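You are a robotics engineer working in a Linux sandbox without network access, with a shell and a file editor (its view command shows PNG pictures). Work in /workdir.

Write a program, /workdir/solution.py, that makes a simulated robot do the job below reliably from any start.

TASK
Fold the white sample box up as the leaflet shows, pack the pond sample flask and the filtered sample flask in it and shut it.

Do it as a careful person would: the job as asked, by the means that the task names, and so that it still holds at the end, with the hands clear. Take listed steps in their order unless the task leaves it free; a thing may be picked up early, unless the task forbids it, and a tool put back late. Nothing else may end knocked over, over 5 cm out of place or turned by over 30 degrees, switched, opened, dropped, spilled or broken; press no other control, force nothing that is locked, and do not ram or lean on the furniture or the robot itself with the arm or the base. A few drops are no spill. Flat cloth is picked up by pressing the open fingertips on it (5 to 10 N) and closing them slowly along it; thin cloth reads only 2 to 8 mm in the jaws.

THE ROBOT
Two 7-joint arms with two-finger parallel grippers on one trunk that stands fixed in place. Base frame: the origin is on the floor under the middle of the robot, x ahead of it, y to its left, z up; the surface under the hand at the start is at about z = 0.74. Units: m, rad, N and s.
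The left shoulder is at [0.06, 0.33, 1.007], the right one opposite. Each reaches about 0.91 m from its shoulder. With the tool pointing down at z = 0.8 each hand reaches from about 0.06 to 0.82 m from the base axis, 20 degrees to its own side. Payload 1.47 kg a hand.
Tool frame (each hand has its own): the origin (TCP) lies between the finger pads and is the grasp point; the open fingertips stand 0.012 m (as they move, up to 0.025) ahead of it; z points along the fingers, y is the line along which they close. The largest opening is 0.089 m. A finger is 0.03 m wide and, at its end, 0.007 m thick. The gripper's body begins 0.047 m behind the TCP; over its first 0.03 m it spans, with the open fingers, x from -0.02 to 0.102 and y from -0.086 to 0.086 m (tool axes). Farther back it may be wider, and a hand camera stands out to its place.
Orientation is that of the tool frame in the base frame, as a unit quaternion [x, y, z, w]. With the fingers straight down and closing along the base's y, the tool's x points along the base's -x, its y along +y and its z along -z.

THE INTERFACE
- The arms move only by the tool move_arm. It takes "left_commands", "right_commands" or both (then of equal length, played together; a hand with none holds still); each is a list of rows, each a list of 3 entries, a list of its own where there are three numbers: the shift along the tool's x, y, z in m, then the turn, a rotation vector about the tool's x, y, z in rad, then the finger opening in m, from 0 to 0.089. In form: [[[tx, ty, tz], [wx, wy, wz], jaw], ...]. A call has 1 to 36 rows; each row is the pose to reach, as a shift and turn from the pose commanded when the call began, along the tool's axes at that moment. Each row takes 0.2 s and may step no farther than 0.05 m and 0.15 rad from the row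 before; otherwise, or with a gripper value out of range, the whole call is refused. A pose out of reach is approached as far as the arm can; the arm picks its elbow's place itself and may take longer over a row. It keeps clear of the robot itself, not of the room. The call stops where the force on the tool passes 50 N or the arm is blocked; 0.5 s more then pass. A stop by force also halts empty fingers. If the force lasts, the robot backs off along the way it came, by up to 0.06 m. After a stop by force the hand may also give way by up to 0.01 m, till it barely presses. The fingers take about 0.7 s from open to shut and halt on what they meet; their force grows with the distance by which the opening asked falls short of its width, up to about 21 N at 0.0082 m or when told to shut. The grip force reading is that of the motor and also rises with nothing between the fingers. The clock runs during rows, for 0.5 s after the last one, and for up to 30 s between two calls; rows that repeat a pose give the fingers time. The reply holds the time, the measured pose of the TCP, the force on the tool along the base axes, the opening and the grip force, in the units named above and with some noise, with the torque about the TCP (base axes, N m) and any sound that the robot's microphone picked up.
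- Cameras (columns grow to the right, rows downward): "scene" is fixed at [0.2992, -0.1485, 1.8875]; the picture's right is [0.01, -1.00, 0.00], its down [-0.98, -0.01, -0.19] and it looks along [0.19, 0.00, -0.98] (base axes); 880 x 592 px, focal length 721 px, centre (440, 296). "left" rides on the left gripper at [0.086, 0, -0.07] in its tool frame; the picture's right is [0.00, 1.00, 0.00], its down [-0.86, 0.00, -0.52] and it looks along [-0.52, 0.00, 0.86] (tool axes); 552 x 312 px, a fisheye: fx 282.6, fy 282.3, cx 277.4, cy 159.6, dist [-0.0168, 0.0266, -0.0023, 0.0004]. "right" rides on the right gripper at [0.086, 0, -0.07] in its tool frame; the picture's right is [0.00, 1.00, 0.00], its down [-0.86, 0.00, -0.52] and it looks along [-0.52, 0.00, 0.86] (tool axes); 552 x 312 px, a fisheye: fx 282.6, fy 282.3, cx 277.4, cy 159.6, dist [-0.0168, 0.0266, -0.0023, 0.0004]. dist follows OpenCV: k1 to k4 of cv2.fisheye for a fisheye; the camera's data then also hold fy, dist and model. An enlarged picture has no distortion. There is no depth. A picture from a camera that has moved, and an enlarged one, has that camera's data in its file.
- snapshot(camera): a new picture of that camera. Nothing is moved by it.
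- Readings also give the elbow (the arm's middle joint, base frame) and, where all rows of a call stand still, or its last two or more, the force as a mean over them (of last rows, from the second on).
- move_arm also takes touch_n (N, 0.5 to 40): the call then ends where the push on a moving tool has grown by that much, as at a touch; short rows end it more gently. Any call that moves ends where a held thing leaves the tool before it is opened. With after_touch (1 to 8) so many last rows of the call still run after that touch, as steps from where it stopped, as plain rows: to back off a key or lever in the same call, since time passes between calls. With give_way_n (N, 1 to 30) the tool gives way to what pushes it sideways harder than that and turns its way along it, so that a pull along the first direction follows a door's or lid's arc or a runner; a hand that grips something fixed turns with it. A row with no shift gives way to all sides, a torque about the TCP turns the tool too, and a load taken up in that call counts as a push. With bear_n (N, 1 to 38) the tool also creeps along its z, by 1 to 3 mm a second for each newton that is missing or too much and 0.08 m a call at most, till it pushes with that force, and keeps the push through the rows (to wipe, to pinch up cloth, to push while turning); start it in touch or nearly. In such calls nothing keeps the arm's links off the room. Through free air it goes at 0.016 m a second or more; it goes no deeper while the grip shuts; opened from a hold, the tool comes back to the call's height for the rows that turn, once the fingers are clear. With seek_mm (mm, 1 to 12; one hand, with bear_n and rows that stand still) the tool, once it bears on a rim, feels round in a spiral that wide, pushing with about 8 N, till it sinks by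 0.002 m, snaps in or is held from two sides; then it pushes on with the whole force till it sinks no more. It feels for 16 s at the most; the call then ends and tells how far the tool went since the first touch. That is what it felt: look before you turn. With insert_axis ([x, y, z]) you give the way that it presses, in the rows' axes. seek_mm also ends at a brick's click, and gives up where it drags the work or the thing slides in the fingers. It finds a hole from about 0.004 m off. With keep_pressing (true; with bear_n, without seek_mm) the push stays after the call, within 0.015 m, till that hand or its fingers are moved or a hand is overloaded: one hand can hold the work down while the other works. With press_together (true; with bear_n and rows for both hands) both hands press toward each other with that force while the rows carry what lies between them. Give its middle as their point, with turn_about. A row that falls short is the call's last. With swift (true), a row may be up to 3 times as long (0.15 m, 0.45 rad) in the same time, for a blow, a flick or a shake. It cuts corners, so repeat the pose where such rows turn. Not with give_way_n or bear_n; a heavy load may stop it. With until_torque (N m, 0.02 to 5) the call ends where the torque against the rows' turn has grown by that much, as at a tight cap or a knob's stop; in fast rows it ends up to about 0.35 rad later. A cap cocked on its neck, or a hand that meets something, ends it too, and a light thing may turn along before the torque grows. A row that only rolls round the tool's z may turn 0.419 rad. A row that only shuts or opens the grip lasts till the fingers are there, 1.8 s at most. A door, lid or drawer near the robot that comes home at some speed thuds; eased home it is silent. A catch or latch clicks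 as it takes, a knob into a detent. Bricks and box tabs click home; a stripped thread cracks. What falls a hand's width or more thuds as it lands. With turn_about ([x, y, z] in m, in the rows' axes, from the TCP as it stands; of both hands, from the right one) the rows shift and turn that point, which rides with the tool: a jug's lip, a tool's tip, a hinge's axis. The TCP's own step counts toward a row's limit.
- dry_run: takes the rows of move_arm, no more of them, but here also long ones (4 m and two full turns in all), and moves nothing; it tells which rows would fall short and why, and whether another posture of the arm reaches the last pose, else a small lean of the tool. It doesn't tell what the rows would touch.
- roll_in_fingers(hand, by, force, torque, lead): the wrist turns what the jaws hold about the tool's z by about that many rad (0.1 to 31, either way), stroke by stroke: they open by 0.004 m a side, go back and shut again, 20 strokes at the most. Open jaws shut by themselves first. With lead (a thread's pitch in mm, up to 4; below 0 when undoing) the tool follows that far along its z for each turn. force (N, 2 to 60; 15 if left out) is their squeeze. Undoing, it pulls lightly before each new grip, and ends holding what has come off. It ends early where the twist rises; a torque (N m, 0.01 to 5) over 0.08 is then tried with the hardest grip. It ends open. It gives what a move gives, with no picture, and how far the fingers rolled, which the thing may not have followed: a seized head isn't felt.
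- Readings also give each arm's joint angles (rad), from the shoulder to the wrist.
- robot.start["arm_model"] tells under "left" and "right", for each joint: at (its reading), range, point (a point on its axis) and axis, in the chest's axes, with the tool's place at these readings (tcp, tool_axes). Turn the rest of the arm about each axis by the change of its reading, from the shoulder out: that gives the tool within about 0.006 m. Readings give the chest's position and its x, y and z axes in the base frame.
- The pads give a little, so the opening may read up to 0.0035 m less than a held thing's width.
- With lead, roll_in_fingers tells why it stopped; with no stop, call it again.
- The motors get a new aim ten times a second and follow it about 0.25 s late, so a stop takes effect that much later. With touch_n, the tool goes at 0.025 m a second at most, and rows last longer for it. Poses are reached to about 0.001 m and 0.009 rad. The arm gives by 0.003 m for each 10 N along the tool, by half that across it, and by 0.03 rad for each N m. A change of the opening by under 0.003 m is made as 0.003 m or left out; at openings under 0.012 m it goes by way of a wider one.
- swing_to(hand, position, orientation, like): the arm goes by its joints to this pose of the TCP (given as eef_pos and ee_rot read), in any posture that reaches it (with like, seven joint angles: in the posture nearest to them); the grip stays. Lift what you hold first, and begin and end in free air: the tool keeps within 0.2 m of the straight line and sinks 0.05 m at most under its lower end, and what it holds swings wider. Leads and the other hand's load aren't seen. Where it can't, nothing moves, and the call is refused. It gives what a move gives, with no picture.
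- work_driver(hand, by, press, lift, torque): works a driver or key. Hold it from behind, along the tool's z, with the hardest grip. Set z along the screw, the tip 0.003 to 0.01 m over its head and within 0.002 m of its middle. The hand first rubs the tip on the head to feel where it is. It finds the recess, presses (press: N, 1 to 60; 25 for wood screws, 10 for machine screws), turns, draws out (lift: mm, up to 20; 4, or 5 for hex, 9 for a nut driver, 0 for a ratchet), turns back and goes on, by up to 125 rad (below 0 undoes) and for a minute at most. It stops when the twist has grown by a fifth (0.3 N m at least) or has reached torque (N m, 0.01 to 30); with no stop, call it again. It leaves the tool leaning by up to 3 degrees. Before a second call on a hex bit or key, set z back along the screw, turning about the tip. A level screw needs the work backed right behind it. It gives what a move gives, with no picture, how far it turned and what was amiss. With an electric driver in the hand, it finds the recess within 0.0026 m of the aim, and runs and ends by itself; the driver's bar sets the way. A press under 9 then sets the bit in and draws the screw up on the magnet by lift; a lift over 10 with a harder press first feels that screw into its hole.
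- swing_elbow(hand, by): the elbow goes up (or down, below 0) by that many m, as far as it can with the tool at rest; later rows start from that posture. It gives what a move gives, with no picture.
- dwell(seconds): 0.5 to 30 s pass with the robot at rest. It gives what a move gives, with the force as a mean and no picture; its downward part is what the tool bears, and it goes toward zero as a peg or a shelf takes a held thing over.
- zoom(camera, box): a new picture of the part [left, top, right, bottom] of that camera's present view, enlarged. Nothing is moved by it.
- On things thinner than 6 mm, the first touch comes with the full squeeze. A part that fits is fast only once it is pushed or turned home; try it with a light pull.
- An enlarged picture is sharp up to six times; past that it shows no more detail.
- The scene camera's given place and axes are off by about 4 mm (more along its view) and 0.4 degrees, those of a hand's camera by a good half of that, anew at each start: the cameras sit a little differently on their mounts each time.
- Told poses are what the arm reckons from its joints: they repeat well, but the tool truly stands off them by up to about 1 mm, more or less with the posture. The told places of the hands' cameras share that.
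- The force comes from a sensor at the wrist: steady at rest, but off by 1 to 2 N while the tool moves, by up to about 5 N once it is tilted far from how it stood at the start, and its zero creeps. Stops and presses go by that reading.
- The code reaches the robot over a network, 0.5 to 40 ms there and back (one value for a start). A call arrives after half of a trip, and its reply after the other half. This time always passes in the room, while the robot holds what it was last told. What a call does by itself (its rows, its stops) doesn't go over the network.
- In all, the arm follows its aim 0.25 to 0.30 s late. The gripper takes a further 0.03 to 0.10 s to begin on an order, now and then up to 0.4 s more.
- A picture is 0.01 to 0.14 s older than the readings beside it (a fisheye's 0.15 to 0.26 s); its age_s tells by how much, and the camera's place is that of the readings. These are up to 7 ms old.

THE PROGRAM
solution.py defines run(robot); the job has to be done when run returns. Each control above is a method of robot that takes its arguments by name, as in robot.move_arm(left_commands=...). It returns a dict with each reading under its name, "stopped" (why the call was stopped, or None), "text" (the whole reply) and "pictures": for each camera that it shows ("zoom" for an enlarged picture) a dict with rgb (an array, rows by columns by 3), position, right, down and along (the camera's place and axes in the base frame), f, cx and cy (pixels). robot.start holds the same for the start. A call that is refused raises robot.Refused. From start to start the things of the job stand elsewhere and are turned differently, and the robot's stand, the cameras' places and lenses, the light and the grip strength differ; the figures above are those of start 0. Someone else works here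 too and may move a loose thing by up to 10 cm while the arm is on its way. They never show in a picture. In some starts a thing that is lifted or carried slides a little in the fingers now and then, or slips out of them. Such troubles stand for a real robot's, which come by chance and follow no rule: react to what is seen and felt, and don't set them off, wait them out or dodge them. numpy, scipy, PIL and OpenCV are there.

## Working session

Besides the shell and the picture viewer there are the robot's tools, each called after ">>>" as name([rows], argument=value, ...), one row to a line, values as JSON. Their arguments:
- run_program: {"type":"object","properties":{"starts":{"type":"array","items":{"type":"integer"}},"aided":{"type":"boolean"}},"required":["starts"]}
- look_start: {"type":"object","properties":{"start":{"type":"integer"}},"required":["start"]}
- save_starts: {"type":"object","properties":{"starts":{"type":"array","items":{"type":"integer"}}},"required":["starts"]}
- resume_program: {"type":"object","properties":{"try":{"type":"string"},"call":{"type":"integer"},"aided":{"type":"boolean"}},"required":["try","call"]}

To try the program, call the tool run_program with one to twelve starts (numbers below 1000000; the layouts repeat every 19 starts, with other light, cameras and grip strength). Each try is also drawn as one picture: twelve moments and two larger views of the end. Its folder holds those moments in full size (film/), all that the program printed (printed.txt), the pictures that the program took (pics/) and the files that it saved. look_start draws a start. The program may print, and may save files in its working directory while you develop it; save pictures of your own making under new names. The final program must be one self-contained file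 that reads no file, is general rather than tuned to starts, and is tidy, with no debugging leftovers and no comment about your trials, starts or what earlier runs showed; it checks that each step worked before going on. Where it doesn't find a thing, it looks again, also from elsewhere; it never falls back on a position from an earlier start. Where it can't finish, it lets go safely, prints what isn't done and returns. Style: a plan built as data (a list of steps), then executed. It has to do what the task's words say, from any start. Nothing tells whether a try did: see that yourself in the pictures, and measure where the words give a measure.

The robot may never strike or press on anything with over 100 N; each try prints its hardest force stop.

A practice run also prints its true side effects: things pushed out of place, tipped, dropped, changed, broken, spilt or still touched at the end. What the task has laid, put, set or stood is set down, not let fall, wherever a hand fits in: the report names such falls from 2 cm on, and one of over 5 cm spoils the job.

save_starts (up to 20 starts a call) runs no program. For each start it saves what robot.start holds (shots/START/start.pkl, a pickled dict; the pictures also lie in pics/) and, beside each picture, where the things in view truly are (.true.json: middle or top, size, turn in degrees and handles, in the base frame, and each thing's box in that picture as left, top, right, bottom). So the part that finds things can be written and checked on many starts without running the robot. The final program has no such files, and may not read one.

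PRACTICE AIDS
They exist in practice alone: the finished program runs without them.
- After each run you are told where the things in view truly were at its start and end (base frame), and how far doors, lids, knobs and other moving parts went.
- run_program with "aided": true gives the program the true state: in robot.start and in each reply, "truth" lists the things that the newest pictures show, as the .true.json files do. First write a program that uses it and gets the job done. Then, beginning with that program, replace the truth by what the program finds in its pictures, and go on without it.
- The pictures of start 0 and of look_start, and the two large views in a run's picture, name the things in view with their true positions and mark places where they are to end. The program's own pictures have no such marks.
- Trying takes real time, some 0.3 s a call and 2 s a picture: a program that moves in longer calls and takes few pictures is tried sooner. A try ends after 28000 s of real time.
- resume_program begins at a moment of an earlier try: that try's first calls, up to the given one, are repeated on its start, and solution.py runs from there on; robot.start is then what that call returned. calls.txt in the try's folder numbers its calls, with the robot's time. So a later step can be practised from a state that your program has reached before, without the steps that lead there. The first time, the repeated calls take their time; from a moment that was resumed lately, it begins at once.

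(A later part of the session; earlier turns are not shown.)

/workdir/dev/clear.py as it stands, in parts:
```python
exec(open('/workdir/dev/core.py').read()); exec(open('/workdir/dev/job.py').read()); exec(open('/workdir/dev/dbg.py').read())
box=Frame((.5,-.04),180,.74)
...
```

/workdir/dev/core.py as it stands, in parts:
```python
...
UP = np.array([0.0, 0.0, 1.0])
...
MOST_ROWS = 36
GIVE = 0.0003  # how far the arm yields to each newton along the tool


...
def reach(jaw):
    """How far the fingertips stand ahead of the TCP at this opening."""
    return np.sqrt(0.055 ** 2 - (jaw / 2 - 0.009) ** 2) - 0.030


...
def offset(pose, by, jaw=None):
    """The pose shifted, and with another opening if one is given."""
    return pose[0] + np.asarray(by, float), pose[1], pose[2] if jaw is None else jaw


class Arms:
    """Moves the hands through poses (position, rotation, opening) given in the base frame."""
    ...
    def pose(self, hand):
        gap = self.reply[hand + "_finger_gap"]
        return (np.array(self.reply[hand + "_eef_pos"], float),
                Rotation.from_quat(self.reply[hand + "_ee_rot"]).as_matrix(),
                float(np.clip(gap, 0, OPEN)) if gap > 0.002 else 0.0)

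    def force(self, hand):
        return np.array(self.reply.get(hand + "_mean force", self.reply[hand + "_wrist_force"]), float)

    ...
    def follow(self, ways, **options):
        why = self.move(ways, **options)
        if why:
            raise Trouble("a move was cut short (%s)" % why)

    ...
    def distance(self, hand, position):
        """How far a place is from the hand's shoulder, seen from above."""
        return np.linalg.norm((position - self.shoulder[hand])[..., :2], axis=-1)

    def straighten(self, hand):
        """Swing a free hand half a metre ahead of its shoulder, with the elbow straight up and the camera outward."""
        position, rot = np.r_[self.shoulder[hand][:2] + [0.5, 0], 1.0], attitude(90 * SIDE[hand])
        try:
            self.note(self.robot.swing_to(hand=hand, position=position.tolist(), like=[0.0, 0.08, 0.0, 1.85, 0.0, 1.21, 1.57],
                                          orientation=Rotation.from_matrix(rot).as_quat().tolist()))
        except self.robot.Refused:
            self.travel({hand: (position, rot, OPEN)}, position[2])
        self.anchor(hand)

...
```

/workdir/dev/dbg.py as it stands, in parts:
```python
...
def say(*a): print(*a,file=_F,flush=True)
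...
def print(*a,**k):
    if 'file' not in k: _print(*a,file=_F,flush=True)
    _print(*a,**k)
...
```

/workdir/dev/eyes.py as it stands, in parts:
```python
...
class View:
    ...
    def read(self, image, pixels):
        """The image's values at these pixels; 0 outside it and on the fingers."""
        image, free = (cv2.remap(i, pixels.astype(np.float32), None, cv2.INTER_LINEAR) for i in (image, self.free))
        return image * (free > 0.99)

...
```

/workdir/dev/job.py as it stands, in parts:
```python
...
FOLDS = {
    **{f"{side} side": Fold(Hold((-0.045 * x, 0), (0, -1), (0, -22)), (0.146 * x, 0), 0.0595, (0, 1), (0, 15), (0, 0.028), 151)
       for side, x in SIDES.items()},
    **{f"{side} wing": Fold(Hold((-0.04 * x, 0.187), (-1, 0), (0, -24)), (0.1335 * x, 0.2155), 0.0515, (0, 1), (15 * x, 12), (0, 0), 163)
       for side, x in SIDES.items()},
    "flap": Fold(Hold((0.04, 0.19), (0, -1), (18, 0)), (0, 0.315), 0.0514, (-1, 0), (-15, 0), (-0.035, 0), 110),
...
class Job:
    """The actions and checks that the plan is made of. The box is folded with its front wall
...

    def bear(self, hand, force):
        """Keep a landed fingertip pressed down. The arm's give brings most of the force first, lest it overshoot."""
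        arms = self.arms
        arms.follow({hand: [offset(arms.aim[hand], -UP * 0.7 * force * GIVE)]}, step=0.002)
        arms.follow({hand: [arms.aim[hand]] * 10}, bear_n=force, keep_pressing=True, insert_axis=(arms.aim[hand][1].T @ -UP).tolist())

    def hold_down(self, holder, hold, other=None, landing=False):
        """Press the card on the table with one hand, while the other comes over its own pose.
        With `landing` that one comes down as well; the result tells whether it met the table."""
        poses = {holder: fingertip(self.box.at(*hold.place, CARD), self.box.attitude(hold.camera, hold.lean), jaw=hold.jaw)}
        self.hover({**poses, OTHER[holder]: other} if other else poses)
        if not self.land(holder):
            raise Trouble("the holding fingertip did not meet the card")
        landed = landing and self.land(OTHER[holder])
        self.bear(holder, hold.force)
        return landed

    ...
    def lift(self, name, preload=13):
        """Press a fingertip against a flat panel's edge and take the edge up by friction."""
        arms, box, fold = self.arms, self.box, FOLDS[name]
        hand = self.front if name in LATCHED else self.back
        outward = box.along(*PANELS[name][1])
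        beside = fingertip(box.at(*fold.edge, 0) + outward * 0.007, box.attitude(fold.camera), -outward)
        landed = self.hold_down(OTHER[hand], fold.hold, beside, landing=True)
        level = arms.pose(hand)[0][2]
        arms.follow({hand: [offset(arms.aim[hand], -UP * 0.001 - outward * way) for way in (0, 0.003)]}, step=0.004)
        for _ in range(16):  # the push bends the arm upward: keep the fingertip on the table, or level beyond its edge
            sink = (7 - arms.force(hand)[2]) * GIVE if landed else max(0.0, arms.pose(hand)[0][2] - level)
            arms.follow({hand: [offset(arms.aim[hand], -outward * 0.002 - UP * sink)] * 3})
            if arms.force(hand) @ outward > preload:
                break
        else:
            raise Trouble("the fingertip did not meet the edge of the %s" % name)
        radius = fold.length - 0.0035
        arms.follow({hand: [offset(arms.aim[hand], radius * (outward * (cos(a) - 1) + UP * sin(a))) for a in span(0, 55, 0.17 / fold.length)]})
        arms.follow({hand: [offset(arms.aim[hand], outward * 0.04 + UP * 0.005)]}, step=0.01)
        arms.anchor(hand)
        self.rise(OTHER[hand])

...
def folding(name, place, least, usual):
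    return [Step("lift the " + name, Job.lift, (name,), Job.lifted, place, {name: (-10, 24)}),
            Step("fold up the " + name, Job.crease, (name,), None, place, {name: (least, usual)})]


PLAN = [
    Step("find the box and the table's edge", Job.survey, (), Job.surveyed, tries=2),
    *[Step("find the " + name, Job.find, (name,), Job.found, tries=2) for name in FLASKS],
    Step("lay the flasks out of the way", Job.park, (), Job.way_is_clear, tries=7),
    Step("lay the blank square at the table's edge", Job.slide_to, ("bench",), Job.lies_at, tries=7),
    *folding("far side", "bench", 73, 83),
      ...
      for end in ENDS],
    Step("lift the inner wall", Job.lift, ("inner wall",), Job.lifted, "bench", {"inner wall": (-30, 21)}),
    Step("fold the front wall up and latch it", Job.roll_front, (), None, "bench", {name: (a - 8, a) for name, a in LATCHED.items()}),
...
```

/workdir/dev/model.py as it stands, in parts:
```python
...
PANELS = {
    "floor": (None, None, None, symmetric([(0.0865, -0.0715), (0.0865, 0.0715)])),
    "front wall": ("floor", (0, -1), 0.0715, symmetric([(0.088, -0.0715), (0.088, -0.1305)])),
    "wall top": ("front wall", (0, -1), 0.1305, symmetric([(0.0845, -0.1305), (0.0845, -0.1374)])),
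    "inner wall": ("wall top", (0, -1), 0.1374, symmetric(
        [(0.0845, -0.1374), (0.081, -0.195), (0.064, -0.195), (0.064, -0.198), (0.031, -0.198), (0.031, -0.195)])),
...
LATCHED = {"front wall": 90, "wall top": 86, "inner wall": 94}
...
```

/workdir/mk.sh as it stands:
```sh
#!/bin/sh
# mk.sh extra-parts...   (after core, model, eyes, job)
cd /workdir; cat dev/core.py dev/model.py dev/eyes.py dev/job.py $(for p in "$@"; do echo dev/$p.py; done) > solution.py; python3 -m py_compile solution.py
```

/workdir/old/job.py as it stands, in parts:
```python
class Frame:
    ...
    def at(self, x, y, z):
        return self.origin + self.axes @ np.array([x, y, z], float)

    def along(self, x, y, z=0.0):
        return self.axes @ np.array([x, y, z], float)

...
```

```bash
cd /workdir; cut -c1-200 runs/075_start18/trace.txt; cut -c1-200 runs/076_start9/trace.txt; head -3 runs/076_start9/calls.txt
```

```text
[136s] l6 [] LS=-0 box[-1  0] l: F[0 0 0] tip[ 45   0 148] j0.0 g23 r: F[1 0 0] tip[-160   -1  147] j0.0 g22
      q [[0.4, 0.422, 0.471, 1.817, 0.117, 0.66, 2.302], [-0.127, 0.641, 0.559, 1.403, -0.346, 1.192, 2.039]] [array([-0.2, -0.4, -0.4]), array([ 0.2, -0.6, -1.4])]
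[138s] l1 ['step'] LS=-0 box[-1  0] l: F[0 0 0] tip[46  0 16] j0.0 g22 r: F[0 0 0] tip[-159    0    8] j0.0 g23
      q [[0.44, 0.67, 0.428, 1.866, 0.047, 0.387, 2.274], [-0.101, 0.822, 0.487, 1.518, -0.443, 0.913, 2.098]] [array([0.6, 0. , 0.3]), array([ 1. , -0.3,  0.2])]
[142s] l1 ['step'] LS=0 box[-1  1] l: F[ 2 -2 10] tip[44  1  9] j0.0 g22 r: F[1 0 0] tip[-160   -1    0] j0.0 g22
      q [[0.449, 0.689, 0.419, 1.859, 0.047, 0.372, 2.271]] [array([-1.2,  1.2, -6.1])]
[145s] l10 ['bear_n', 'keep_pressing', 'insert_axis'] LS=0 box[-2  2] l: F[ 8 -9 28] tip[43  1  8] j0.0 g22 r: F[0 0 0] tip[-160   -1    1] j0.0 g23
      q [[0.456, 0.691, 0.414, 1.857, 0.047, 0.368, 2.269]] [array([-1.4,  1.6, -5.8])]
[147s] r2 ['step'] LS=0 box[-2  2] l: F[ 8 -9 30] tip[43  2  8] j0.0 g23 r: F[0 1 3] tip[-156   -1    0] j0.0 g23
      q [[-0.096, 0.826, 0.478, 1.534, -0.447, 0.89, 2.105]] [array([ 0.5, -0.1, -1. ])]
[148s] r3 [] LS=0 box[-2  2] l: F[ 8 -9 30] tip[43  2  8] j0.0 g22 r: F[-1  0  4] tip[-156   -1    0] j0.0 g23
      q [[-0.098, 0.822, 0.478, 1.543, -0.449, 0.883, 2.105]] [array([-0.8, -0.3, -2.3])]
[149s] r3 [] LS=0 box[-2  2] l: F[ 8 -9 30] tip[43  2  8] j0.0 g22 r: F[-2  0  5] tip[-155   -1    0] j0.0 g23
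      q [[-0.099, 0.817, 0.476, 1.553, -0.449, 0.874, 2.108]] [array([-1.8, -0.1, -3.4])]
[150s] r3 [] LS=0 box[-2  2] l: F[ 8 -9 29] tip[43  2  8] j0.0 g22 r: F[-3  0  6] tip[-154   -1    0] j0.0 g23
      q [[-0.099, 0.812, 0.476, 1.562, -0.45, 0.869, 2.11]] [array([-2.5, -0.1, -4. ])]
[151s] r3 [] LS=0 box[-2  2] l: F[ 8 -8 30] tip[43  2  8] j0.0 g22 r: F[-5  0  4] tip[-153   -1    0] j0.0 g23
      q [[-0.101, 0.808, 0.476, 1.569, -0.45, 0.862, 2.114]] [array([-4. , -0.3, -4.3])]
[152s] r3 [] LS=0 box[-2  2] l: F[ 8 -8 30] tip[43  2  8] j0.0 g22 r: F[-8  0  4] tip[-153   -1    0] j0.0 g23
      q [[-0.101, 0.803, 0.475, 1.578, -0.452, 0.853, 2.115]] [array([-5.7, -0.2, -5.1])]
[154s] r3 [] LS=0 box[-2  2] l: F[ 8 -8 30] tip[43  2  8] j0.0 g22 r: F[-11  -1   4] tip[-153   -1    0] j0.0 g22
      q [[-0.103, 0.798, 0.475, 1.588, -0.454, 0.841, 2.119]] [array([-7.2, -0.2, -6.2])]
[155s] r3 [] LS=0 box[-2  2] l: F[ 8 -8 30] tip[43  2  8] j0.0 g22 r: F[-14  -1   4] tip[-152   -1    0] j0.0 g22
      q [[-0.103, 0.794, 0.473, 1.595, -0.454, 0.834, 2.122]] [array([-8.8, -0.1, -7.1])]
[159s] r20 [] LS=54 box[-1  3] l: F[ 8 -7 29] tip[44  3  8] j0.0 g22 r: F[-10   1   9] tip[-127    1   48] j0.0 g22
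      q [[-0.145, 0.639, 0.513, 1.712, -0.394, 0.869, 2.11]] [array([-7.6,  1.8, -8.5])]
[161s] r1 ['step'] LS=23 RW=0 box[-2  3] l: F[ 8 -7 29] tip[44  3  8] j0.0 g22 r: F[1 0 0] tip[-158   -1   44] j0.0 g23
      q [[-0.096, 0.754, 0.483, 1.515, -0.393, 0.969, 2.07]] [array([0.8, 0. , 0.6])]
[162s] l1 ['step'] LS=23 box[-1  2] l: F[0 0 0] tip[45  0 19] j0.0 g23 r: F[1 0 0] tip[-158    0   43] j0.0 g23
      q [[0.447, 0.66, 0.421, 1.868, 0.063, 0.393, 2.265]] [array([ 1.5, -3.1, 19.5])]
[169s] #0  @0.502,-0.164,180 LS=22
[639s] l18 [] LS=89 RW=0 box[-1  0] l: F[-1 -1  0] tip[-40 187 148] j0.0 g22 r: F[ 0 -1  1] tip[148 217 145] j0.0 g23
      q [[0.661, 0.689, 0.278, 1.377, 0.145, 0.78, 0.763], [0.688, -0.866, -0.464, 2.838, -0.384, 1.14, 2.107]] [array([-0.4,  0.2,  0.1]), array([0.7, 1.6, 0.3])]
[641s] l1 ['step'] LS=89 RW=0 box[-1  0] l: F[-1 -1  0] tip[-39 186  14] j0.0 g22 r: F[ 0 -1  1] tip[148 215   8] j0.0 g23
      q [[0.674, 0.888, 0.269, 1.44, 0.145, 0.527, 0.7], [0.723, -0.351, -0.668, 3.014, -0.497, 0.461, 2.105]] [array([ 0.6, -0.5, -0.6]), array([-0. , -0.2,  0.4])]
[646s] l1 ['step'] LS=89 RW=0 box[-1  1] l: F[ 0 -4  8] tip[-40 187   4] j0.0 g23 r: F[ 1 -1  1] tip[147 215   0] j0.0 g23
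      q [[0.674, 0.909, 0.271, 1.436, 0.145, 0.506, 0.691]] [array([-0.8,  0.8, -5.5])]
[648s] l10 ['bear_n', 'keep_pressing', 'insert_axis'] LS=89 RW=0 box[-4  4] l: F[  5 -11  26] tip[-43 191   3] j0.0 g23 r: F[ 1 -1  1] tip[148 215   0] j0.0 g22
      q [[0.668, 0.925, 0.281, 1.424, 0.148, 0.49, 0.677]] [array([-3.5,  3.9, -4.5])]
[649s] r2 ['step'] LS=89 RW=0 box[-4  4] l: F[  6 -12  31] tip[-43 191   3] j0.0 g23 r: F[ 2 -1  4] tip[145 215   0] j0.0 g22
      q [[0.744, -0.288, -0.684, 3.009, -0.475, 0.401, 2.089]] [array([ 1.1, -0.3, -0.7])]
[650s] r3 [] LS=89 RW=0 box[-4  5] l: F[  6 -12  31] tip[-43 191   3] j0.0 g23 r: F[ 5 -1  9] tip[144 215   0] j0.0 g22
      q [[0.75, -0.281, -0.688, 3.002, -0.464, 0.403, 2.082]] [array([ 1.6, -0.4, -1.6])]
[652s] r3 [] LS=89 RW=0 box[-4  5] l: F[  6 -12  31] tip[-43 191   3] j0.0 g22 r: F[ 3 -1  6] tip[141 214   0] j0.0 g22
      q [[0.756, -0.272, -0.691, 2.997, -0.457, 0.398, 2.077]] [array([ 1. , -0.9, -1.1])]
[653s] r3 [] LS=89 RW=0 box[-4  5] l: F[  6 -12  31] tip[-43 191   3] j0.0 g23 r: F[5 0 8] tip[140 215   0] j0.0 g22
      q [[0.763, -0.265, -0.695, 2.99, -0.449, 0.398, 2.068]] [array([ 1.4, -0.5, -1.6])]
[654s] r3 [] LS=89 RW=0 box[-4  5] l: F[  6 -12  31] tip[-43 191   3] j0.0 g23 r: F[ 2 -1  4] tip[137 215   0] j0.0 g23
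      q [[0.768, -0.258, -0.698, 2.985, -0.442, 0.394, 2.063]] [array([ 0.8, -0.5, -1.2])]
[655s] r3 [] LS=89 RW=0 box[-4  5] l: F[  5 -12  30] tip[-43 191   3] j0.0 g23 r: F[ 5 -1  9] tip[136 215   0] j0.0 g23
      q [[0.775, -0.251, -0.703, 2.978, -0.429, 0.396, 2.054]] [array([ 1.6, -0.3, -2. ])]
[656s] r3 [] LS=89 RW=0 box[-4  5] l: F[  5 -11  30] tip[-43 191   3] j0.0 g23 r: F[ 8 -1 11] tip[135 215   0] j0.0 g22
      q [[0.778, -0.25, -0.705, 2.974, -0.422, 0.4, 2.051]] [array([ 3.3, -0.3, -1.3])]
[658s] r3 [] LS=89 RW=0 box[-5  5] l: F[  5 -11  30] tip[-43 192   3] j0.0 g22 r: F[9 0 6] tip[135 215   0] j0.0 g23
      q [[0.785, -0.246, -0.709, 2.969, -0.414, 0.403, 2.044]] [array([ 4.4, -0.2, -0.2])]
[659s] r3 [] LS=89 RW=0 box[-5  5] l: F[  4 -10  29] tip[-44 192   3] j0.0 g23 r: F[13  0 11] tip[134 215   0] j0.0 g22
      q [[0.791, -0.241, -0.712, 2.964, -0.403, 0.408, 2.035]] [array([ 5.9,  0.2, -0.4])]
[660s] r3 [] LS=89 RW=0 box[-6  6] l: F[ 2 -8 28] tip[-45 192   3] j0.0 g23 r: F[11  0  5] tip[133 216   0] j0.0 g22
      q [[0.794, -0.237, -0.716, 2.958, -0.396, 0.408, 2.028]] [array([6.1, 0.6, 0.8])]
[661s] r3 [] LS=89 RW=0 box[-7  6] l: F[ 1 -7 28] tip[-45 192   3] j0.0 g22 r: F[16  0 11] tip[132 216   0] j0.0 g22
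      q [[0.801, -0.232, -0.719, 2.953, -0.384, 0.414, 2.019]] [array([7.7, 0.6, 0.4])]
[665s] r17 [] LS=89 RW=55 box[-8  6] l: F[ 0 -6 28] tip[-47 193   3] j0.0 g22 r: F[11  4 10] tip[109 217  41] j0.0 g23
      q [[0.763, -0.354, -0.665, 2.866, -0.389, 0.611, 2.023]] [array([ 5.3,  1.4, -1.2])]
[667s] r1 ['step'] LS=89 RW=24 box[-8  6] l: F[ 0 -6 28] tip[-47 193   3] j0.0 g22 r: F[ 0 -1  1] tip[144 216  44] j0.0 g22
      q [[0.686, -0.536, -0.607, 2.985, -0.487, 0.67, 2.107]] [array([0.9, 0.3, 0.3])]
[668s] l1 ['step'] LS=89 RW=24 box[-4  3] l: F[-1 -1  0] tip[-40 187   5] j0.0 g22 r: F[ 0 -1  1] tip[144 216  44] j0.0 g23
      q [[0.677, 0.909, 0.267, 1.429, 0.145, 0.518, 0.696]] [array([ 6.2, -5.2, 27.8])]
[676s] #0  @0.451,-0.066,180 RW=23
1 5.3 s swing_to
2 10.8 s swing_to
3 13.3 s move_arm
```

```bash
cd /workdir; grep -il "slip\|carrying\|fell\|dropp" runs/*/printed.txt runs/*/trace.txt 2>/dev/null | tr '\n' ' '; echo; grep -i "slip\|carrying\|dropp" runs/0[45]*/printed.txt runs/0[45]*/trace.txt 2>/dev/null | cut -c1-220 | head -20; ls runs | tr '\n' ' '
```

```text
runs/060_start13/printed.txt runs/061_start13/printed.txt runs/064_start13/printed.txt runs/065_start13/printed.txt runs/069_start0/printed.txt runs/069_start13/printed.txt runs/069_start16/printed.txt runs/069_start3/printed.txt runs/069_start9/printed.txt runs/060_start13/trace.txt runs/061_start13/trace.txt runs/062_start13/trace.txt runs/064_start13/trace.txt runs/065_start13/trace.txt runs/069_start0/trace.txt runs/069_start13/trace.txt runs/069_start16/trace.txt runs/069_start3/trace.txt runs/069_start9/trace.txt 
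002_start10 003_start17 004_start17 005_start17 006_start17 007_start17 008_start17 009_start17 010_start17 011_start17 012_start17 013_start17 014_start17 015_start15 016_start1 017_start1 018_start1 019_start1 020_start1 021_start1 022_start1 023_start1 024_start1 025_start1 026_start1 027_start1 028_start1 029_start1 030_start1 031_start1 032_start1 033_start1 034_start1 035_start1 036_start1 037_start1 038_start1 039_start1 040_start1 041_start14 041_start16 041_start2 042_start16 043_start14 043_start2 043_start8 044_start8 045_start11 045_start14 045_start2 045_start8 046_start8 047_start8 048_start8 049_start8 050_start3 050_start7 051_start11 051_start13 051_start15 051_start3 051_start7 051_start8 052_start13 053_start13 054_start13 055_start13 056_start11 056_start13 056_start14 056_start8 057_start13 058_start19 058_start20 058_start21 058_start22 058_start23 058_start24 058_start25 058_start26 058_start28 058_start29 058_start31 058_start34 059_start21 060_start13 061_start13 062_start13 063_start1007 063_start1008 063_start1014 063_start1023 063_start1024 063_start1025 064_start13 065_start13 066_start13 067_start13 068_start13 069_start0 069_start13 069_start16 069_start18 069_start3 069_start9 070_start18 071_start18 072_start18 073_start0 073_start13 073_start18 073_start21 073_start3 073_start9 074_start0 075_start18 076_start9 
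```

```bash
cd /workdir; grep -i "trying\|held thing\|left the\|lost" runs/04*/printed.txt runs/05*/printed.txt runs/063*/printed.txt 2>/dev/null | cut -c1-200 | head -40; grep -n "pack\|flask" runs/045_start{8,11}/printed.txt runs/043_start{2,8,14}/printed.txt | cut -c1-200 | head -40
```

```text
runs/041_start14/printed.txt:   stop: stopped in row 10 (left hand): the held thing left the tool; the commanded pose is now the measured one [[0.25, 0.152, 0.351, 2.424, -0.101, 0.572, 0.682]]
runs/041_start14/printed.txt:TROUBLE a move was cut short (stopped in row 10 (left hand): the held thing left the tool; the commanded pose is now the measured one)
runs/045_start11/printed.txt:   stop: stopped in row 6 (left hand): the held thing left the tool; the commanded pose is now the measured one [[0.117, 0.565, 0.401, 1.644, -0.257, 0.986, 0.969]]
runs/045_start11/printed.txt:TROUBLE a move was cut short (stopped in row 6 (left hand): the held thing left the tool; the commanded pose is now the measured one)
runs/051_start11/printed.txt:Trying to fold the front wall up and latch it: the inner wall's tabs did not click into their slots.
runs/051_start11/printed.txt:Trying to make room for the lid: a move was cut short (right hand out of reach, approached as far as the arm can).
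runs/051_start11/printed.txt:Trying to make room for the lid: a move was cut short (right hand out of reach, approached as far as the arm can).
runs/051_start11/printed.txt:Trying to make room for the lid: a move was cut short (right hand out of reach, approached as far as the arm can).
runs/051_start11/printed.txt:Trying to make room for the lid: a move was cut short (right hand out of reach, approached as far as the arm can).
runs/051_start13/printed.txt:Trying to fold the front wall up and latch it: the inner wall's tabs did not click into their slots.
runs/051_start13/printed.txt:Trying to fold the front wall up and latch it: the inner wall's tabs did not click into their slots.
runs/051_start13/printed.txt:Trying to fold the front wall up and latch it: the inner wall's tabs did not click into their slots.
runs/051_start13/printed.txt:Trying to fold the front wall up and latch it: the inner wall's tabs did not click into their slots.
runs/051_start15/printed.txt:Trying to make room for the lid: a move was cut short (right hand out of reach, approached as far as the arm can).
runs/051_start15/printed.txt:Trying to make room for the lid: a move was cut short (right hand out of reach, approached as far as the arm can).
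runs/051_start15/printed.txt:Trying to make room for the lid: a move was cut short (right hand out of reach, approached as far as the arm can).
runs/051_start15/printed.txt:Trying to make room for the lid: a move was cut short (right hand out of reach, approached as far as the arm can).
runs/051_start3/printed.txt:Trying to fold the front wall up and latch it: the inner wall's tabs did not click into their slots.
runs/051_start3/printed.txt:Trying to make room for the lid: a move was cut short (right hand out of reach, approached as far as the arm can).
runs/051_start3/printed.txt:Trying to make room for the lid: a move was cut short (right hand out of reach, approached as far as the arm can).
runs/051_start3/printed.txt:Trying to make room for the lid: a move was cut short (right hand out of reach, approached as far as the arm can).
runs/051_start3/printed.txt:Trying to make room for the lid: a move was cut short (right hand out of reach, approached as far as the arm can).
runs/051_start7/printed.txt:Trying to make room for the lid: a move was cut short (right hand out of reach, approached as far as the arm can).
runs/051_start7/printed.txt:Trying to make room for the lid: a move was cut short (right hand out of reach, approached as far as the arm can).
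runs/051_start7/printed.txt:Trying to make room for the lid: a move was cut short (right hand out of reach, approached as far as the arm can).
runs/051_start7/printed.txt:Trying to make room for the lid: a move was cut short (right hand out of reach, approached as far as the arm can).
runs/051_start8/printed.txt:Trying to find the box and the flasks: the filtered sample flask is not to be seen.
runs/051_start8/printed.txt:Trying to fold the front wall up and latch it: the inner wall's tabs did not click into their slots.
runs/051_start8/printed.txt:Trying to make room for the lid: a move was cut short (right hand out of reach, approached as far as the arm can).
runs/051_start8/printed.txt:Trying to make room for the lid: a move was cut short (right hand out of reach, approached as far as the arm can).
runs/051_start8/printed.txt:Trying to make room for the lid: a move was cut short (right hand out of reach, approached as far as the arm can).
runs/051_start8/printed.txt:Trying to make room for the lid: a move was cut short (right hand out of reach, approached as far as the arm can).
runs/058_start21/printed.txt:Trying to lift the near wing: a probing move was cut short (stopped in row 5 (right hand): the force on the tool passed its limit at 50 N (the readings are from after the 
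runs/058_start25/printed.txt:Trying to lift the near side: a probing move was cut short (stopped in row 4 (right hand): the arm was blocked (arm near the robot's body); the commanded pose is now the m
runs/045_start11/printed.txt:18:[694s] pack['pond flask', 0.029] BW=42 FL=63 RW=87 LW=88 @0.447,-0.074 179
runs/045_start11/printed.txt:20:TROUBLE the fingers did not close on the filtered flask
runs/043_start14/printed.txt:4:TROUBLE there is no bare spot for the pond flask
runs/043_start14/printed.txt:6:parked pond flask (array([0.409, 0.017, 0.749]), -120.0)
runs/043_start14/printed.txt:7:TROUBLE there is no bare spot for the pond flask
runs/043_start14/printed.txt:9:parked pond flask (array([0.409, 0.017, 0.749]), -120.0)
runs/043_start14/printed.txt:10:TROUBLE there is no bare spot for the pond flask
runs/043_start14/printed.txt:12:parked pond flask (array([0.409, 0.017, 0.749]), -120.0)
runs/043_start14/printed.txt:16:parked filtered flask (array([0.604, 0.049, 0.749]), 0.0)
```

```bash
cd /workdir; python3 - <<'EOF'
import re
c=open('dev/core.py').read()
c=c.replace("GIVE = 0.0003  # how far the arm yields to each newton along the tool\n","")
c=c.replace('''    def straighten(self, hand):''','''    def give(self, hand):
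        """How far the hand yields upward to each newton, at the least; a stretched arm yields more."""
        return 0.0007 * self.distance(hand, self.aim[hand][0])

    def straighten(self, hand):''')
open('dev/core.py','w').write(c)
j=open('dev/job.py').read()
old=j[j.index("    def bear(self, hand, force):"):j.index("    def hold_down(")]
new='''    def bear(self, hand, force):
        """Keep a landed fingertip pressed down. Most of the force is built up in steps, lest it overshoot."""
        arms = self.arms
        for _ in range(3):
            missing = force - arms.force(hand)[2]
            if missing > 6:
                arms.follow({hand: [offset(arms.aim[hand], -UP * 0.8 * missing * arms.give(hand))] * 3}, step=0.003)
        arms.follow({hand: [arms.aim[hand]] * 8}, bear_n=force, keep_pressing=True, insert_axis=(arms.aim[hand][1].T @ -UP).tolist())

'''
j=j.replace(old,new)
j=j.replace("sink = (7 - arms.force(hand)[2]) * GIVE if landed","sink = (7 - arms.force(hand)[2]) * arms.give(hand) if landed")
open('dev/job.py','w').write(j)
EOF
grep -n GIVE dev/*.py; ./mk.sh dbg t14
```

```text
(no output)
```

>>> resume_program(try="073_start9", call=341, aided=true)

```text
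start 9: the program ran to its end; ended at 678 s after 46 calls; force stops 0; side effects: none; picture: runs/077_start9/film.png
truly, at the start (base frame, m): white sample box middle [0.422, -0.188, 0.741], turned -147.0 degrees; pond sample flask middle [0.624, 0.024, 0.749], turned 70.0 degrees; white sample box inside top [0.423, -0.189, 0.743], turned -147.0 degrees; filtered sample flask middle [0.406, 0.077, 0.749], turned 51.0 degrees; white sample box lid middle [0.529, -0.354, 0.741], turned to -0.0 degrees (shut 90.0, open 0.0); white sample box left lid wing middle [0.618, -0.3, 0.741], turned to 0.0 degrees (shut 90.0, open 0.0); white sample box back wall middle [0.477, -0.273, 0.741], turned to -0.0 degrees (shut 90.0, open 0.0); white sample box left back ear middle [0.573, -0.208, 0.741], turned to 0.0 degrees (shut 90.0, open 0.0); white sample box left front ear middle [0.467, -0.043, 0.741], turned to -0.0 degrees (shut 90.0, open 0.0); white sample box lid flap middle [0.578, -0.431, 0.741], turned to -0.0 degrees (shut 90.0, open 0.0); white sample box right lid wing middle [0.443, -0.413, 0.741], turned to 0.0 degrees (shut 90.0, open 0.0); white sample box right back ear middle [0.378, -0.333, 0.741], turned to 0.0 degrees (shut 90.0, open 0.0); white sample box inner wall middle [0.332, -0.048, 0.741], turned to -0.0 degrees (shut 90.0, open 0.0); white sample box wall top middle [0.35, -0.075, 0.741], turned to -0.0 degrees (shut 90.0, open 0.0); white sample box left side middle [0.52, -0.125, 0.741], turned to -0.0 degrees (shut 90.0, open 0.0); white sample box front wall middle [0.368, -0.103, 0.741], turned to -0.0 degrees (shut 90.0, open 0.0)
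truly, at the end (base frame, m): white sample box middle [0.451, -0.065, 0.742], turned 180.0 degrees; pond sample flask middle [0.624, 0.024, 0.749], turned 70.0 degrees; white sample box inside top [0.451, -0.067, 0.743], turned 180.0 degrees; filtered sample flask middle [0.388, 0.147, 0.749], turned 0.0 degrees; white sample box wall top middle [0.451, 0.003, 0.801], turned to 84.9 degrees (shut 90.0, open 0.0); white sample box inner wall middle [0.451, -0.001, 0.772], turned to 94.4 degrees (shut 90.0, open 0.0); white sample box front wall middle [0.451, 0.007, 0.771], turned to 89.5 degrees (shut 90.0, open 0.0); white sample box lid flap middle [0.451, -0.339, 0.764], turned to 65.7 degrees (shut 90.0, open 0.0); white sample box right front ear middle [0.394, 0.003, 0.772], turned to 89.6 degrees (shut 90.0, open 0.0); white sample box left front ear middle [0.509, 0.003, 0.771], turned to 89.6 degrees (shut 90.0, open 0.0); white sample box right side middle [0.364, -0.065, 0.771], turned to 88.9 degrees (shut 90.0, open 0.0); white sample box left side middle [0.538, -0.065, 0.771], turned to 89.2 degrees (shut 90.0, open 0.0); white sample box lid middle [0.451, -0.263, 0.741], turned to 0.0 degrees (shut 90.0, open 0.0); white sample box right back ear middle [0.393, -0.135, 0.772], turned to 86.2 degrees (shut 90.0, open 0.0); white sample box left back ear middle [0.509, -0.135, 0.771], turned to 86.5 degrees (shut 90.0, open 0.0); white sample box right lid wing middle [0.349, -0.266, 0.75], turned to 22.7 degrees (shut 90.0, open 0.0)
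truly, parts that move: white sample box lid turns from 90 (shut) to 0 (open) degrees: -0 at the start, -0 to 0.1 on the way, 0 at the end; white sample box left lid wing turns from 90 (shut) to 0 (open) degrees: 0 at the start, 0 to 0.9 on the way, 0.9 at the end; white sample box back wall turns from 90 (shut) to 0 (open) degrees: -0 at the start, -0.1 to -0 on the way, -0 at the end; white sample box left back ear turns from 90 (shut) to 0 (open) degrees: 0 at the start, 0 to 86.6 on the way, 86.5 at the end; white sample box left front ear turns from 90 (shut) to 0 (open) degrees: -0 at the start, -0 to 89.6 on the way, 89.6 at the end; white sample box lid flap turns from 90 (shut) to 0 (open) degrees: -0 at the start, -0 to 65.8 on the way, 65.7 at the end; white sample box right lid wing turns from 90 (shut) to 0 (open) degrees: 0 at the start, 0 to 53 on the way, 22.7 at the end; white sample box right back ear turns from 90 (shut) to 0 (open) degrees: 0 at the start, 0 to 86.2 on the way, 86.2 at the end
```

>>> resume_program(try="073_start18", call=87, aided=true)

```text
start 18: the program ran to its end; ended at 173 s after 42 calls; force stops 0; side effects: none; picture: runs/078_start18/film.png
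truly, at the start (base frame, m): white sample box middle [0.616, -0.218, 0.741], turned -177.0 degrees; pond sample flask middle [0.501, 0.155, 0.749], turned -98.0 degrees; white sample box inside top [0.616, -0.22, 0.743], turned -177.0 degrees; filtered sample flask middle [0.7, 0.105, 0.749], turned 33.0 degrees; white sample box right side middle [0.5, -0.225, 0.741], turned to -0.0 degrees (shut 90.0, open 0.0); white sample box right front ear middle [0.495, -0.127, 0.741], turned to -0.0 degrees (shut 90.0, open 0.0); white sample box right back ear middle [0.506, -0.322, 0.741], turned to 0.0 degrees (shut 90.0, open 0.0); white sample box front wall middle [0.611, -0.117, 0.741], turned to -0.0 degrees (shut 90.0, open 0.0); white sample box back wall middle [0.622, -0.32, 0.741], turned to -0.0 degrees (shut 90.0, open 0.0); white sample box wall top middle [0.609, -0.084, 0.741], turned to -0.0 degrees (shut 90.0, open 0.0); white sample box inner wall middle [0.607, -0.052, 0.741], turned to -0.0 degrees (shut 90.0, open 0.0); white sample box right lid wing middle [0.524, -0.425, 0.741], turned to 0.0 degrees (shut 90.0, open 0.0); white sample box lid middle [0.627, -0.415, 0.741], turned to 0.0 degrees (shut 90.0, open 0.0); white sample box left side middle [0.732, -0.212, 0.741], turned to -0.0 degrees (shut 90.0, open 0.0); white sample box left front ear middle [0.727, -0.114, 0.741], turned to -0.0 degrees (shut 90.0, open 0.0); white sample box left back ear middle [0.738, -0.309, 0.741], turned to 0.0 degrees (shut 90.0, open 0.0)
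truly, at the end (base frame, m): white sample box middle [0.502, -0.164, 0.742], turned 179.0 degrees; pond sample flask middle [0.501, 0.155, 0.749], turned -98.0 degrees; white sample box inside top [0.502, -0.166, 0.743], turned 179.0 degrees; filtered sample flask middle [0.7, 0.105, 0.749], turned 33.0 degrees; white sample box wall top middle [0.504, -0.03, 0.742], turned to 0.0 degrees (shut 90.0, open 0.0); white sample box inner wall middle [0.505, 0.003, 0.742], turned to 0.0 degrees (shut 90.0, open 0.0); white sample box lid flap middle [0.499, -0.452, 0.741], turned to 0.0 degrees (shut 90.0, open 0.0); white sample box front wall middle [0.504, -0.063, 0.742], turned to 0.0 degrees (shut 90.0, open 0.0); white sample box lid middle [0.5, -0.361, 0.742], turned to -0.0 degrees (shut 90.0, open 0.0); white sample box left front ear middle [0.617, -0.068, 0.753], turned to 0.0 degrees (shut 90.0, open 0.0); white sample box left lid wing middle [0.604, -0.366, 0.742], turned to 0.0 degrees (shut 90.0, open 0.0); white sample box right lid wing middle [0.396, -0.363, 0.742], turned to 0.0 degrees (shut 90.0, open 0.0); white sample box right front ear middle [0.388, -0.065, 0.742], turned to 0.0 degrees (shut 90.0, open 0.0); white sample box back wall middle [0.501, -0.265, 0.742], turned to 0.0 degrees (shut 90.0, open 0.0); white sample box left side middle [0.616, -0.165, 0.753], turned to 23.0 degrees (shut 90.0, open 0.0); white sample box left back ear middle [0.615, -0.263, 0.753], turned to 0.0 degrees (shut 90.0, open 0.0)
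truly, parts that move: white sample box right side turns from 90 (shut) to 0 (open) degrees: -0 at the start, -0 to 0.1 on the way, 0.1 at the end; white sample box right front ear turns from 90 (shut) to 0 (open) degrees: -0 at the start, -0 to -0 on the way, 0 at the end; white sample box right back ear turns from 90 (shut) to 0 (open) degrees: 0 at the start, 0 to 0.1 on the way, 0.1 at the end; white sample box front wall turns from 90 (shut) to 0 (open) degrees: -0 at the start, -0 to -0 on the way, 0 at the end; white sample box back wall turns from 90 (shut) to 0 (open) degrees: -0 at the start, -0 to 0.1 on the way, 0 at the end; white sample box wall top turns from 90 (shut) to 0 (open) degrees: -0 at the start, -0 to -0 on the way, 0 at the end; white sample box inner wall turns from 90 (shut) to 0 (open) degrees: -0 at the start, -0 to -0 on the way, 0 at the end; white sample box right lid wing turns from 90 (shut) to 0 (open) degrees: 0 at the start, 0 to 0 on the way, 0 at the end
```

```bash
cd /workdir; grep -v "^      q" runs/077_start9/trace.txt | cut -c1-170; grep -v "^      q" runs/078_start18/trace.txt | cut -c1-170
```

```text
[639s] l18 [] LS=89 RW=0 box[-1  0] l: F[-1 -1  0] tip[-40 187 148] j0.0 g23 r: F[ 1 -1  1] tip[148 216 145] j0.0 g22
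[641s] l1 ['step'] LS=89 RW=0 box[-1  0] l: F[-1 -1  1] tip[-40 187  15] j0.0 g24 r: F[ 1 -1  1] tip[148 215   8] j0.0 g22
[646s] l3 ['step'] LS=89 RW=0 box[-2  2] l: F[ 1 -5 12] tip[-41 188   4] j0.0 g23 r: F[ 1 -1  1] tip[147 214   0] j0.0 g22
[648s] l3 ['step'] LS=89 RW=0 box[-3  3] l: F[ 4 -9 20] tip[-42 190   4] j0.0 g23 r: F[ 1 -1  1] tip[147 214   0] j0.0 g22
[649s] l3 ['step'] LS=89 RW=0 box[-4  3] l: F[  5 -10  25] tip[-43 190   3] j0.0 g23 r: F[ 1 -1  1] tip[147 214   0] j0.0 g22
[651s] l8 ['bear_n', 'keep_pressing', 'insert_axis'] LS=89 RW=0 box[-4  4] l: F[  6 -12  29] tip[-43 191   3] j0.0 g23 r: F[ 1 -1  1] tip[147 214   0] j0.0 g22
[652s] r2 ['step'] LS=89 RW=0 box[-4  4] l: F[  6 -12  30] tip[-43 191   3] j0.0 g22 r: F[ 2 -1  4] tip[145 215   0] j0.0 g22
[653s] r3 [] LS=89 RW=0 box[-4  4] l: F[  6 -12  30] tip[-43 191   3] j0.0 g22 r: F[ 2 -1  4] tip[142 215   0] j0.0 g22
[655s] r3 [] LS=89 RW=0 box[-4  4] l: F[  6 -11  29] tip[-43 191   3] j0.0 g23 r: F[ 5 -1  9] tip[142 215   0] j0.0 g22
[656s] r3 [] LS=89 RW=0 box[-4  4] l: F[  6 -11  29] tip[-43 191   3] j0.0 g22 r: F[ 5 -1  8] tip[139 215   0] j0.0 g22
[657s] r3 [] LS=89 RW=0 box[-4  4] l: F[  5 -11  29] tip[-43 191   3] j0.0 g22 r: F[ 4 -1  8] tip[136 215   0] j0.0 g22
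[658s] r3 [] LS=89 RW=0 box[-4  4] l: F[  5 -11  29] tip[-43 191   3] j0.0 g22 r: F[5 0 9] tip[136 215   0] j0.0 g22
[659s] r3 [] LS=89 RW=0 box[-4  4] l: F[  5 -11  29] tip[-43 191   3] j0.0 g22 r: F[ 8 -2  8] tip[136 215   0] j0.0 g22
[660s] r3 [] LS=89 RW=0 box[-4  4] l: F[  4 -10  28] tip[-44 191   3] j0.0 g23 r: F[11 -2 10] tip[135 215   0] j0.0 g22
[662s] r3 [] LS=89 RW=0 box[-5  5] l: F[ 4 -9 29] tip[-44 192   3] j0.0 g22 r: F[11  0  8] tip[134 215   0] j0.0 g23
[663s] r3 [] LS=89 RW=0 box[-6  5] l: F[ 2 -8 28] tip[-45 192   3] j0.0 g22 r: F[13  0  9] tip[133 216   0] j0.0 g22
[667s] r17 [] LS=89 RW=53 box[-7  5] l: F[ 1 -6 28] tip[-46 193   4] j0.0 g22 r: F[11  3 10] tip[111 216  39] j0.0 g22
[668s] r1 ['step'] LS=89 RW=23 box[-7  5] l: F[ 1 -7 29] tip[-46 193   4] j0.0 g22 r: F[ 1 -1  1] tip[146 215  44] j0.0 g22
[670s] l1 ['step'] LS=89 RW=23 box[-4  2] l: F[-1 -2  0] tip[-41 187   6] j0.0 g22 r: F[ 1 -1  1] tip[146 215  44] j0.0 g22
[678s] #0  @0.451,-0.065,180 RW=22
[136s] l6 [] LS=-0 box[-1  0] l: F[0 0 0] tip[ 45   0 148] j0.0 g23 r: F[0 0 1] tip[-160   -1  146] j0.0 g23
[138s] l1 ['step'] LS=-0 box[-1  0] l: F[0 0 0] tip[45  0 16] j0.0 g23 r: F[1 0 0] tip[-159   -1    8] j0.0 g22
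[143s] l3 ['step'] LS=0 box[-2  1] l: F[ 4 -5 16] tip[43  2  9] j0.0 g22 r: F[0 0 1] tip[-160   -1    1] j0.0 g23
[144s] l3 ['step'] LS=0 box[-2  2] l: F[ 7 -7 23] tip[43  2  9] j0.0 g22 r: F[0 0 1] tip[-160   -1    1] j0.0 g22
[145s] l3 ['step'] LS=0 box[-2  2] l: F[ 8 -8 27] tip[43  2  9] j0.0 g22 r: F[0 0 1] tip[-160   -1    1] j0.0 g22
[148s] l8 ['bear_n', 'keep_pressing', 'insert_axis'] LS=0 box[-2  2] l: F[ 8 -9 29] tip[43  3  8] j0.0 g22 r: F[0 0 1] tip[-160   -1    1] j0.0 g23
[149s] r2 ['step'] LS=0 box[-3  2] l: F[ 8 -8 29] tip[43  3  8] j0.0 g22 r: F[ 1 -1  3] tip[-156   -2    0] j0.0 g23
[150s] r3 [] LS=0 box[-3  3] l: F[ 8 -8 29] tip[43  3  8] j0.0 g22 r: F[ 0 -1  5] tip[-156   -1    0] j0.0 g22
[152s] r3 [] LS=0 box[-3  3] l: F[ 7 -8 29] tip[43  3  8] j0.0 g22 r: F[-2  0  5] tip[-155   -1    0] j0.0 g23
[153s] r3 [] LS=0 box[-3  3] l: F[ 7 -8 29] tip[42  3  8] j0.0 g22 r: F[-4 -1  5] tip[-154   -1    0] j0.0 g23
[154s] r3 [] LS=0 box[-3  3] l: F[ 7 -8 29] tip[42  3  8] j0.0 g22 r: F[-7 -2  5] tip[-154   -1    1] j0.0 g22
[155s] r3 [] LS=0 box[-3  3] l: F[ 7 -8 29] tip[42  3  8] j0.0 g22 r: F[-9 -2  5] tip[-154   -1    1] j0.0 g22
[156s] r3 [] LS=0 box[-3  3] l: F[ 7 -8 29] tip[42  3  9] j0.0 g22 r: F[-11  -2   5] tip[-153   -1    1] j0.0 g22
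[157s] r3 [] LS=0 box[-3  3] l: F[ 7 -8 29] tip[42  3  9] j0.0 g22 r: F[-15  -3   4] tip[-153   -1    0] j0.0 g23
[162s] r20 [] LS=53 box[-2  4] l: F[ 8 -7 29] tip[43  4  9] j0.0 g22 r: F[-10   1   9] tip[-128    1   47] j0.0 g22
[164s] r1 ['step'] LS=23 RW=0 box[-2  4] l: F[ 8 -7 28] tip[43  4  9] j0.0 g22 r: F[1 0 1] tip[-159   -1   43] j0.0 g22
[165s] l1 ['step'] LS=23 box[-1  3] l: F[0 0 0] tip[45  1 20] j0.0 g22 r: F[0 0 0] tip[-159   -1   43] j0.0 g22
[173s] #0  @0.502,-0.164,179 LS=22
```

```bash
cd /workdir; cat >> dev/dbg.py <<'EOF'
_lift=Job.lift
def _dbg_lift(job,name):
    a=job.arms; hand=job.front if name in LATCHED else job.back; out=job.box.along(*PANELS[name][1]); e=job.box.at(*FOLDS[name].edge,0); rec=[]; f0=Arms.follow
    def follow(self,ways,**kw):
        try: f0(self,ways,**kw)
        finally:
            if list(ways)==[hand]:
                p,R,j=a.pose(hand); t=p+R[:,2]*reach(j)-e; F=a.force(hand)
                rec.append(f"({t@out*1000:.0f},{t[2]*1000:.1f}|{F@out:.0f},{F[2]:.0f}|{np.degrees(-R[:,2]@out):.0f})")
    Arms.follow=follow
    try: _lift(job,name)
    finally: Arms.follow=f0; say('      L',''.join(rec))
PLAN[:]=[s._replace(action=_dbg_lift) if s.action is _lift else s for s in PLAN]
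EOF
python3 - <<'EOF'
j=open('/workdir/dev/job.py').read()
j=j.replace('''Job.lifted, place, {name: (-10, 24)}),''','''Job.lifted, place, {name: (-10, 24)}, tries=10),''')
j=j.replace('''Job.lifted, "bench", {"inner wall": (-30, 21)}),''','''Job.lifted, "bench", {"inner wall": (-30, 21)}, tries=10),''')
open('/workdir/dev/job.py','w').write(j)
EOF
./mk.sh dbg; python3 -c "print([(s,s%19) for s in range(2000,2020)])"
```

```text
[(2000, 5), (2001, 6), (2002, 7), (2003, 8), (2004, 9), (2005, 10), (2006, 11), (2007, 12), (2008, 13), (2009, 14), (2010, 15), (2011, 16), (2012, 17), (2013, 18), (2014, 0), (2015, 1), (2016, 2), (2017, 3), (2018, 4), (2019, 5)]
```

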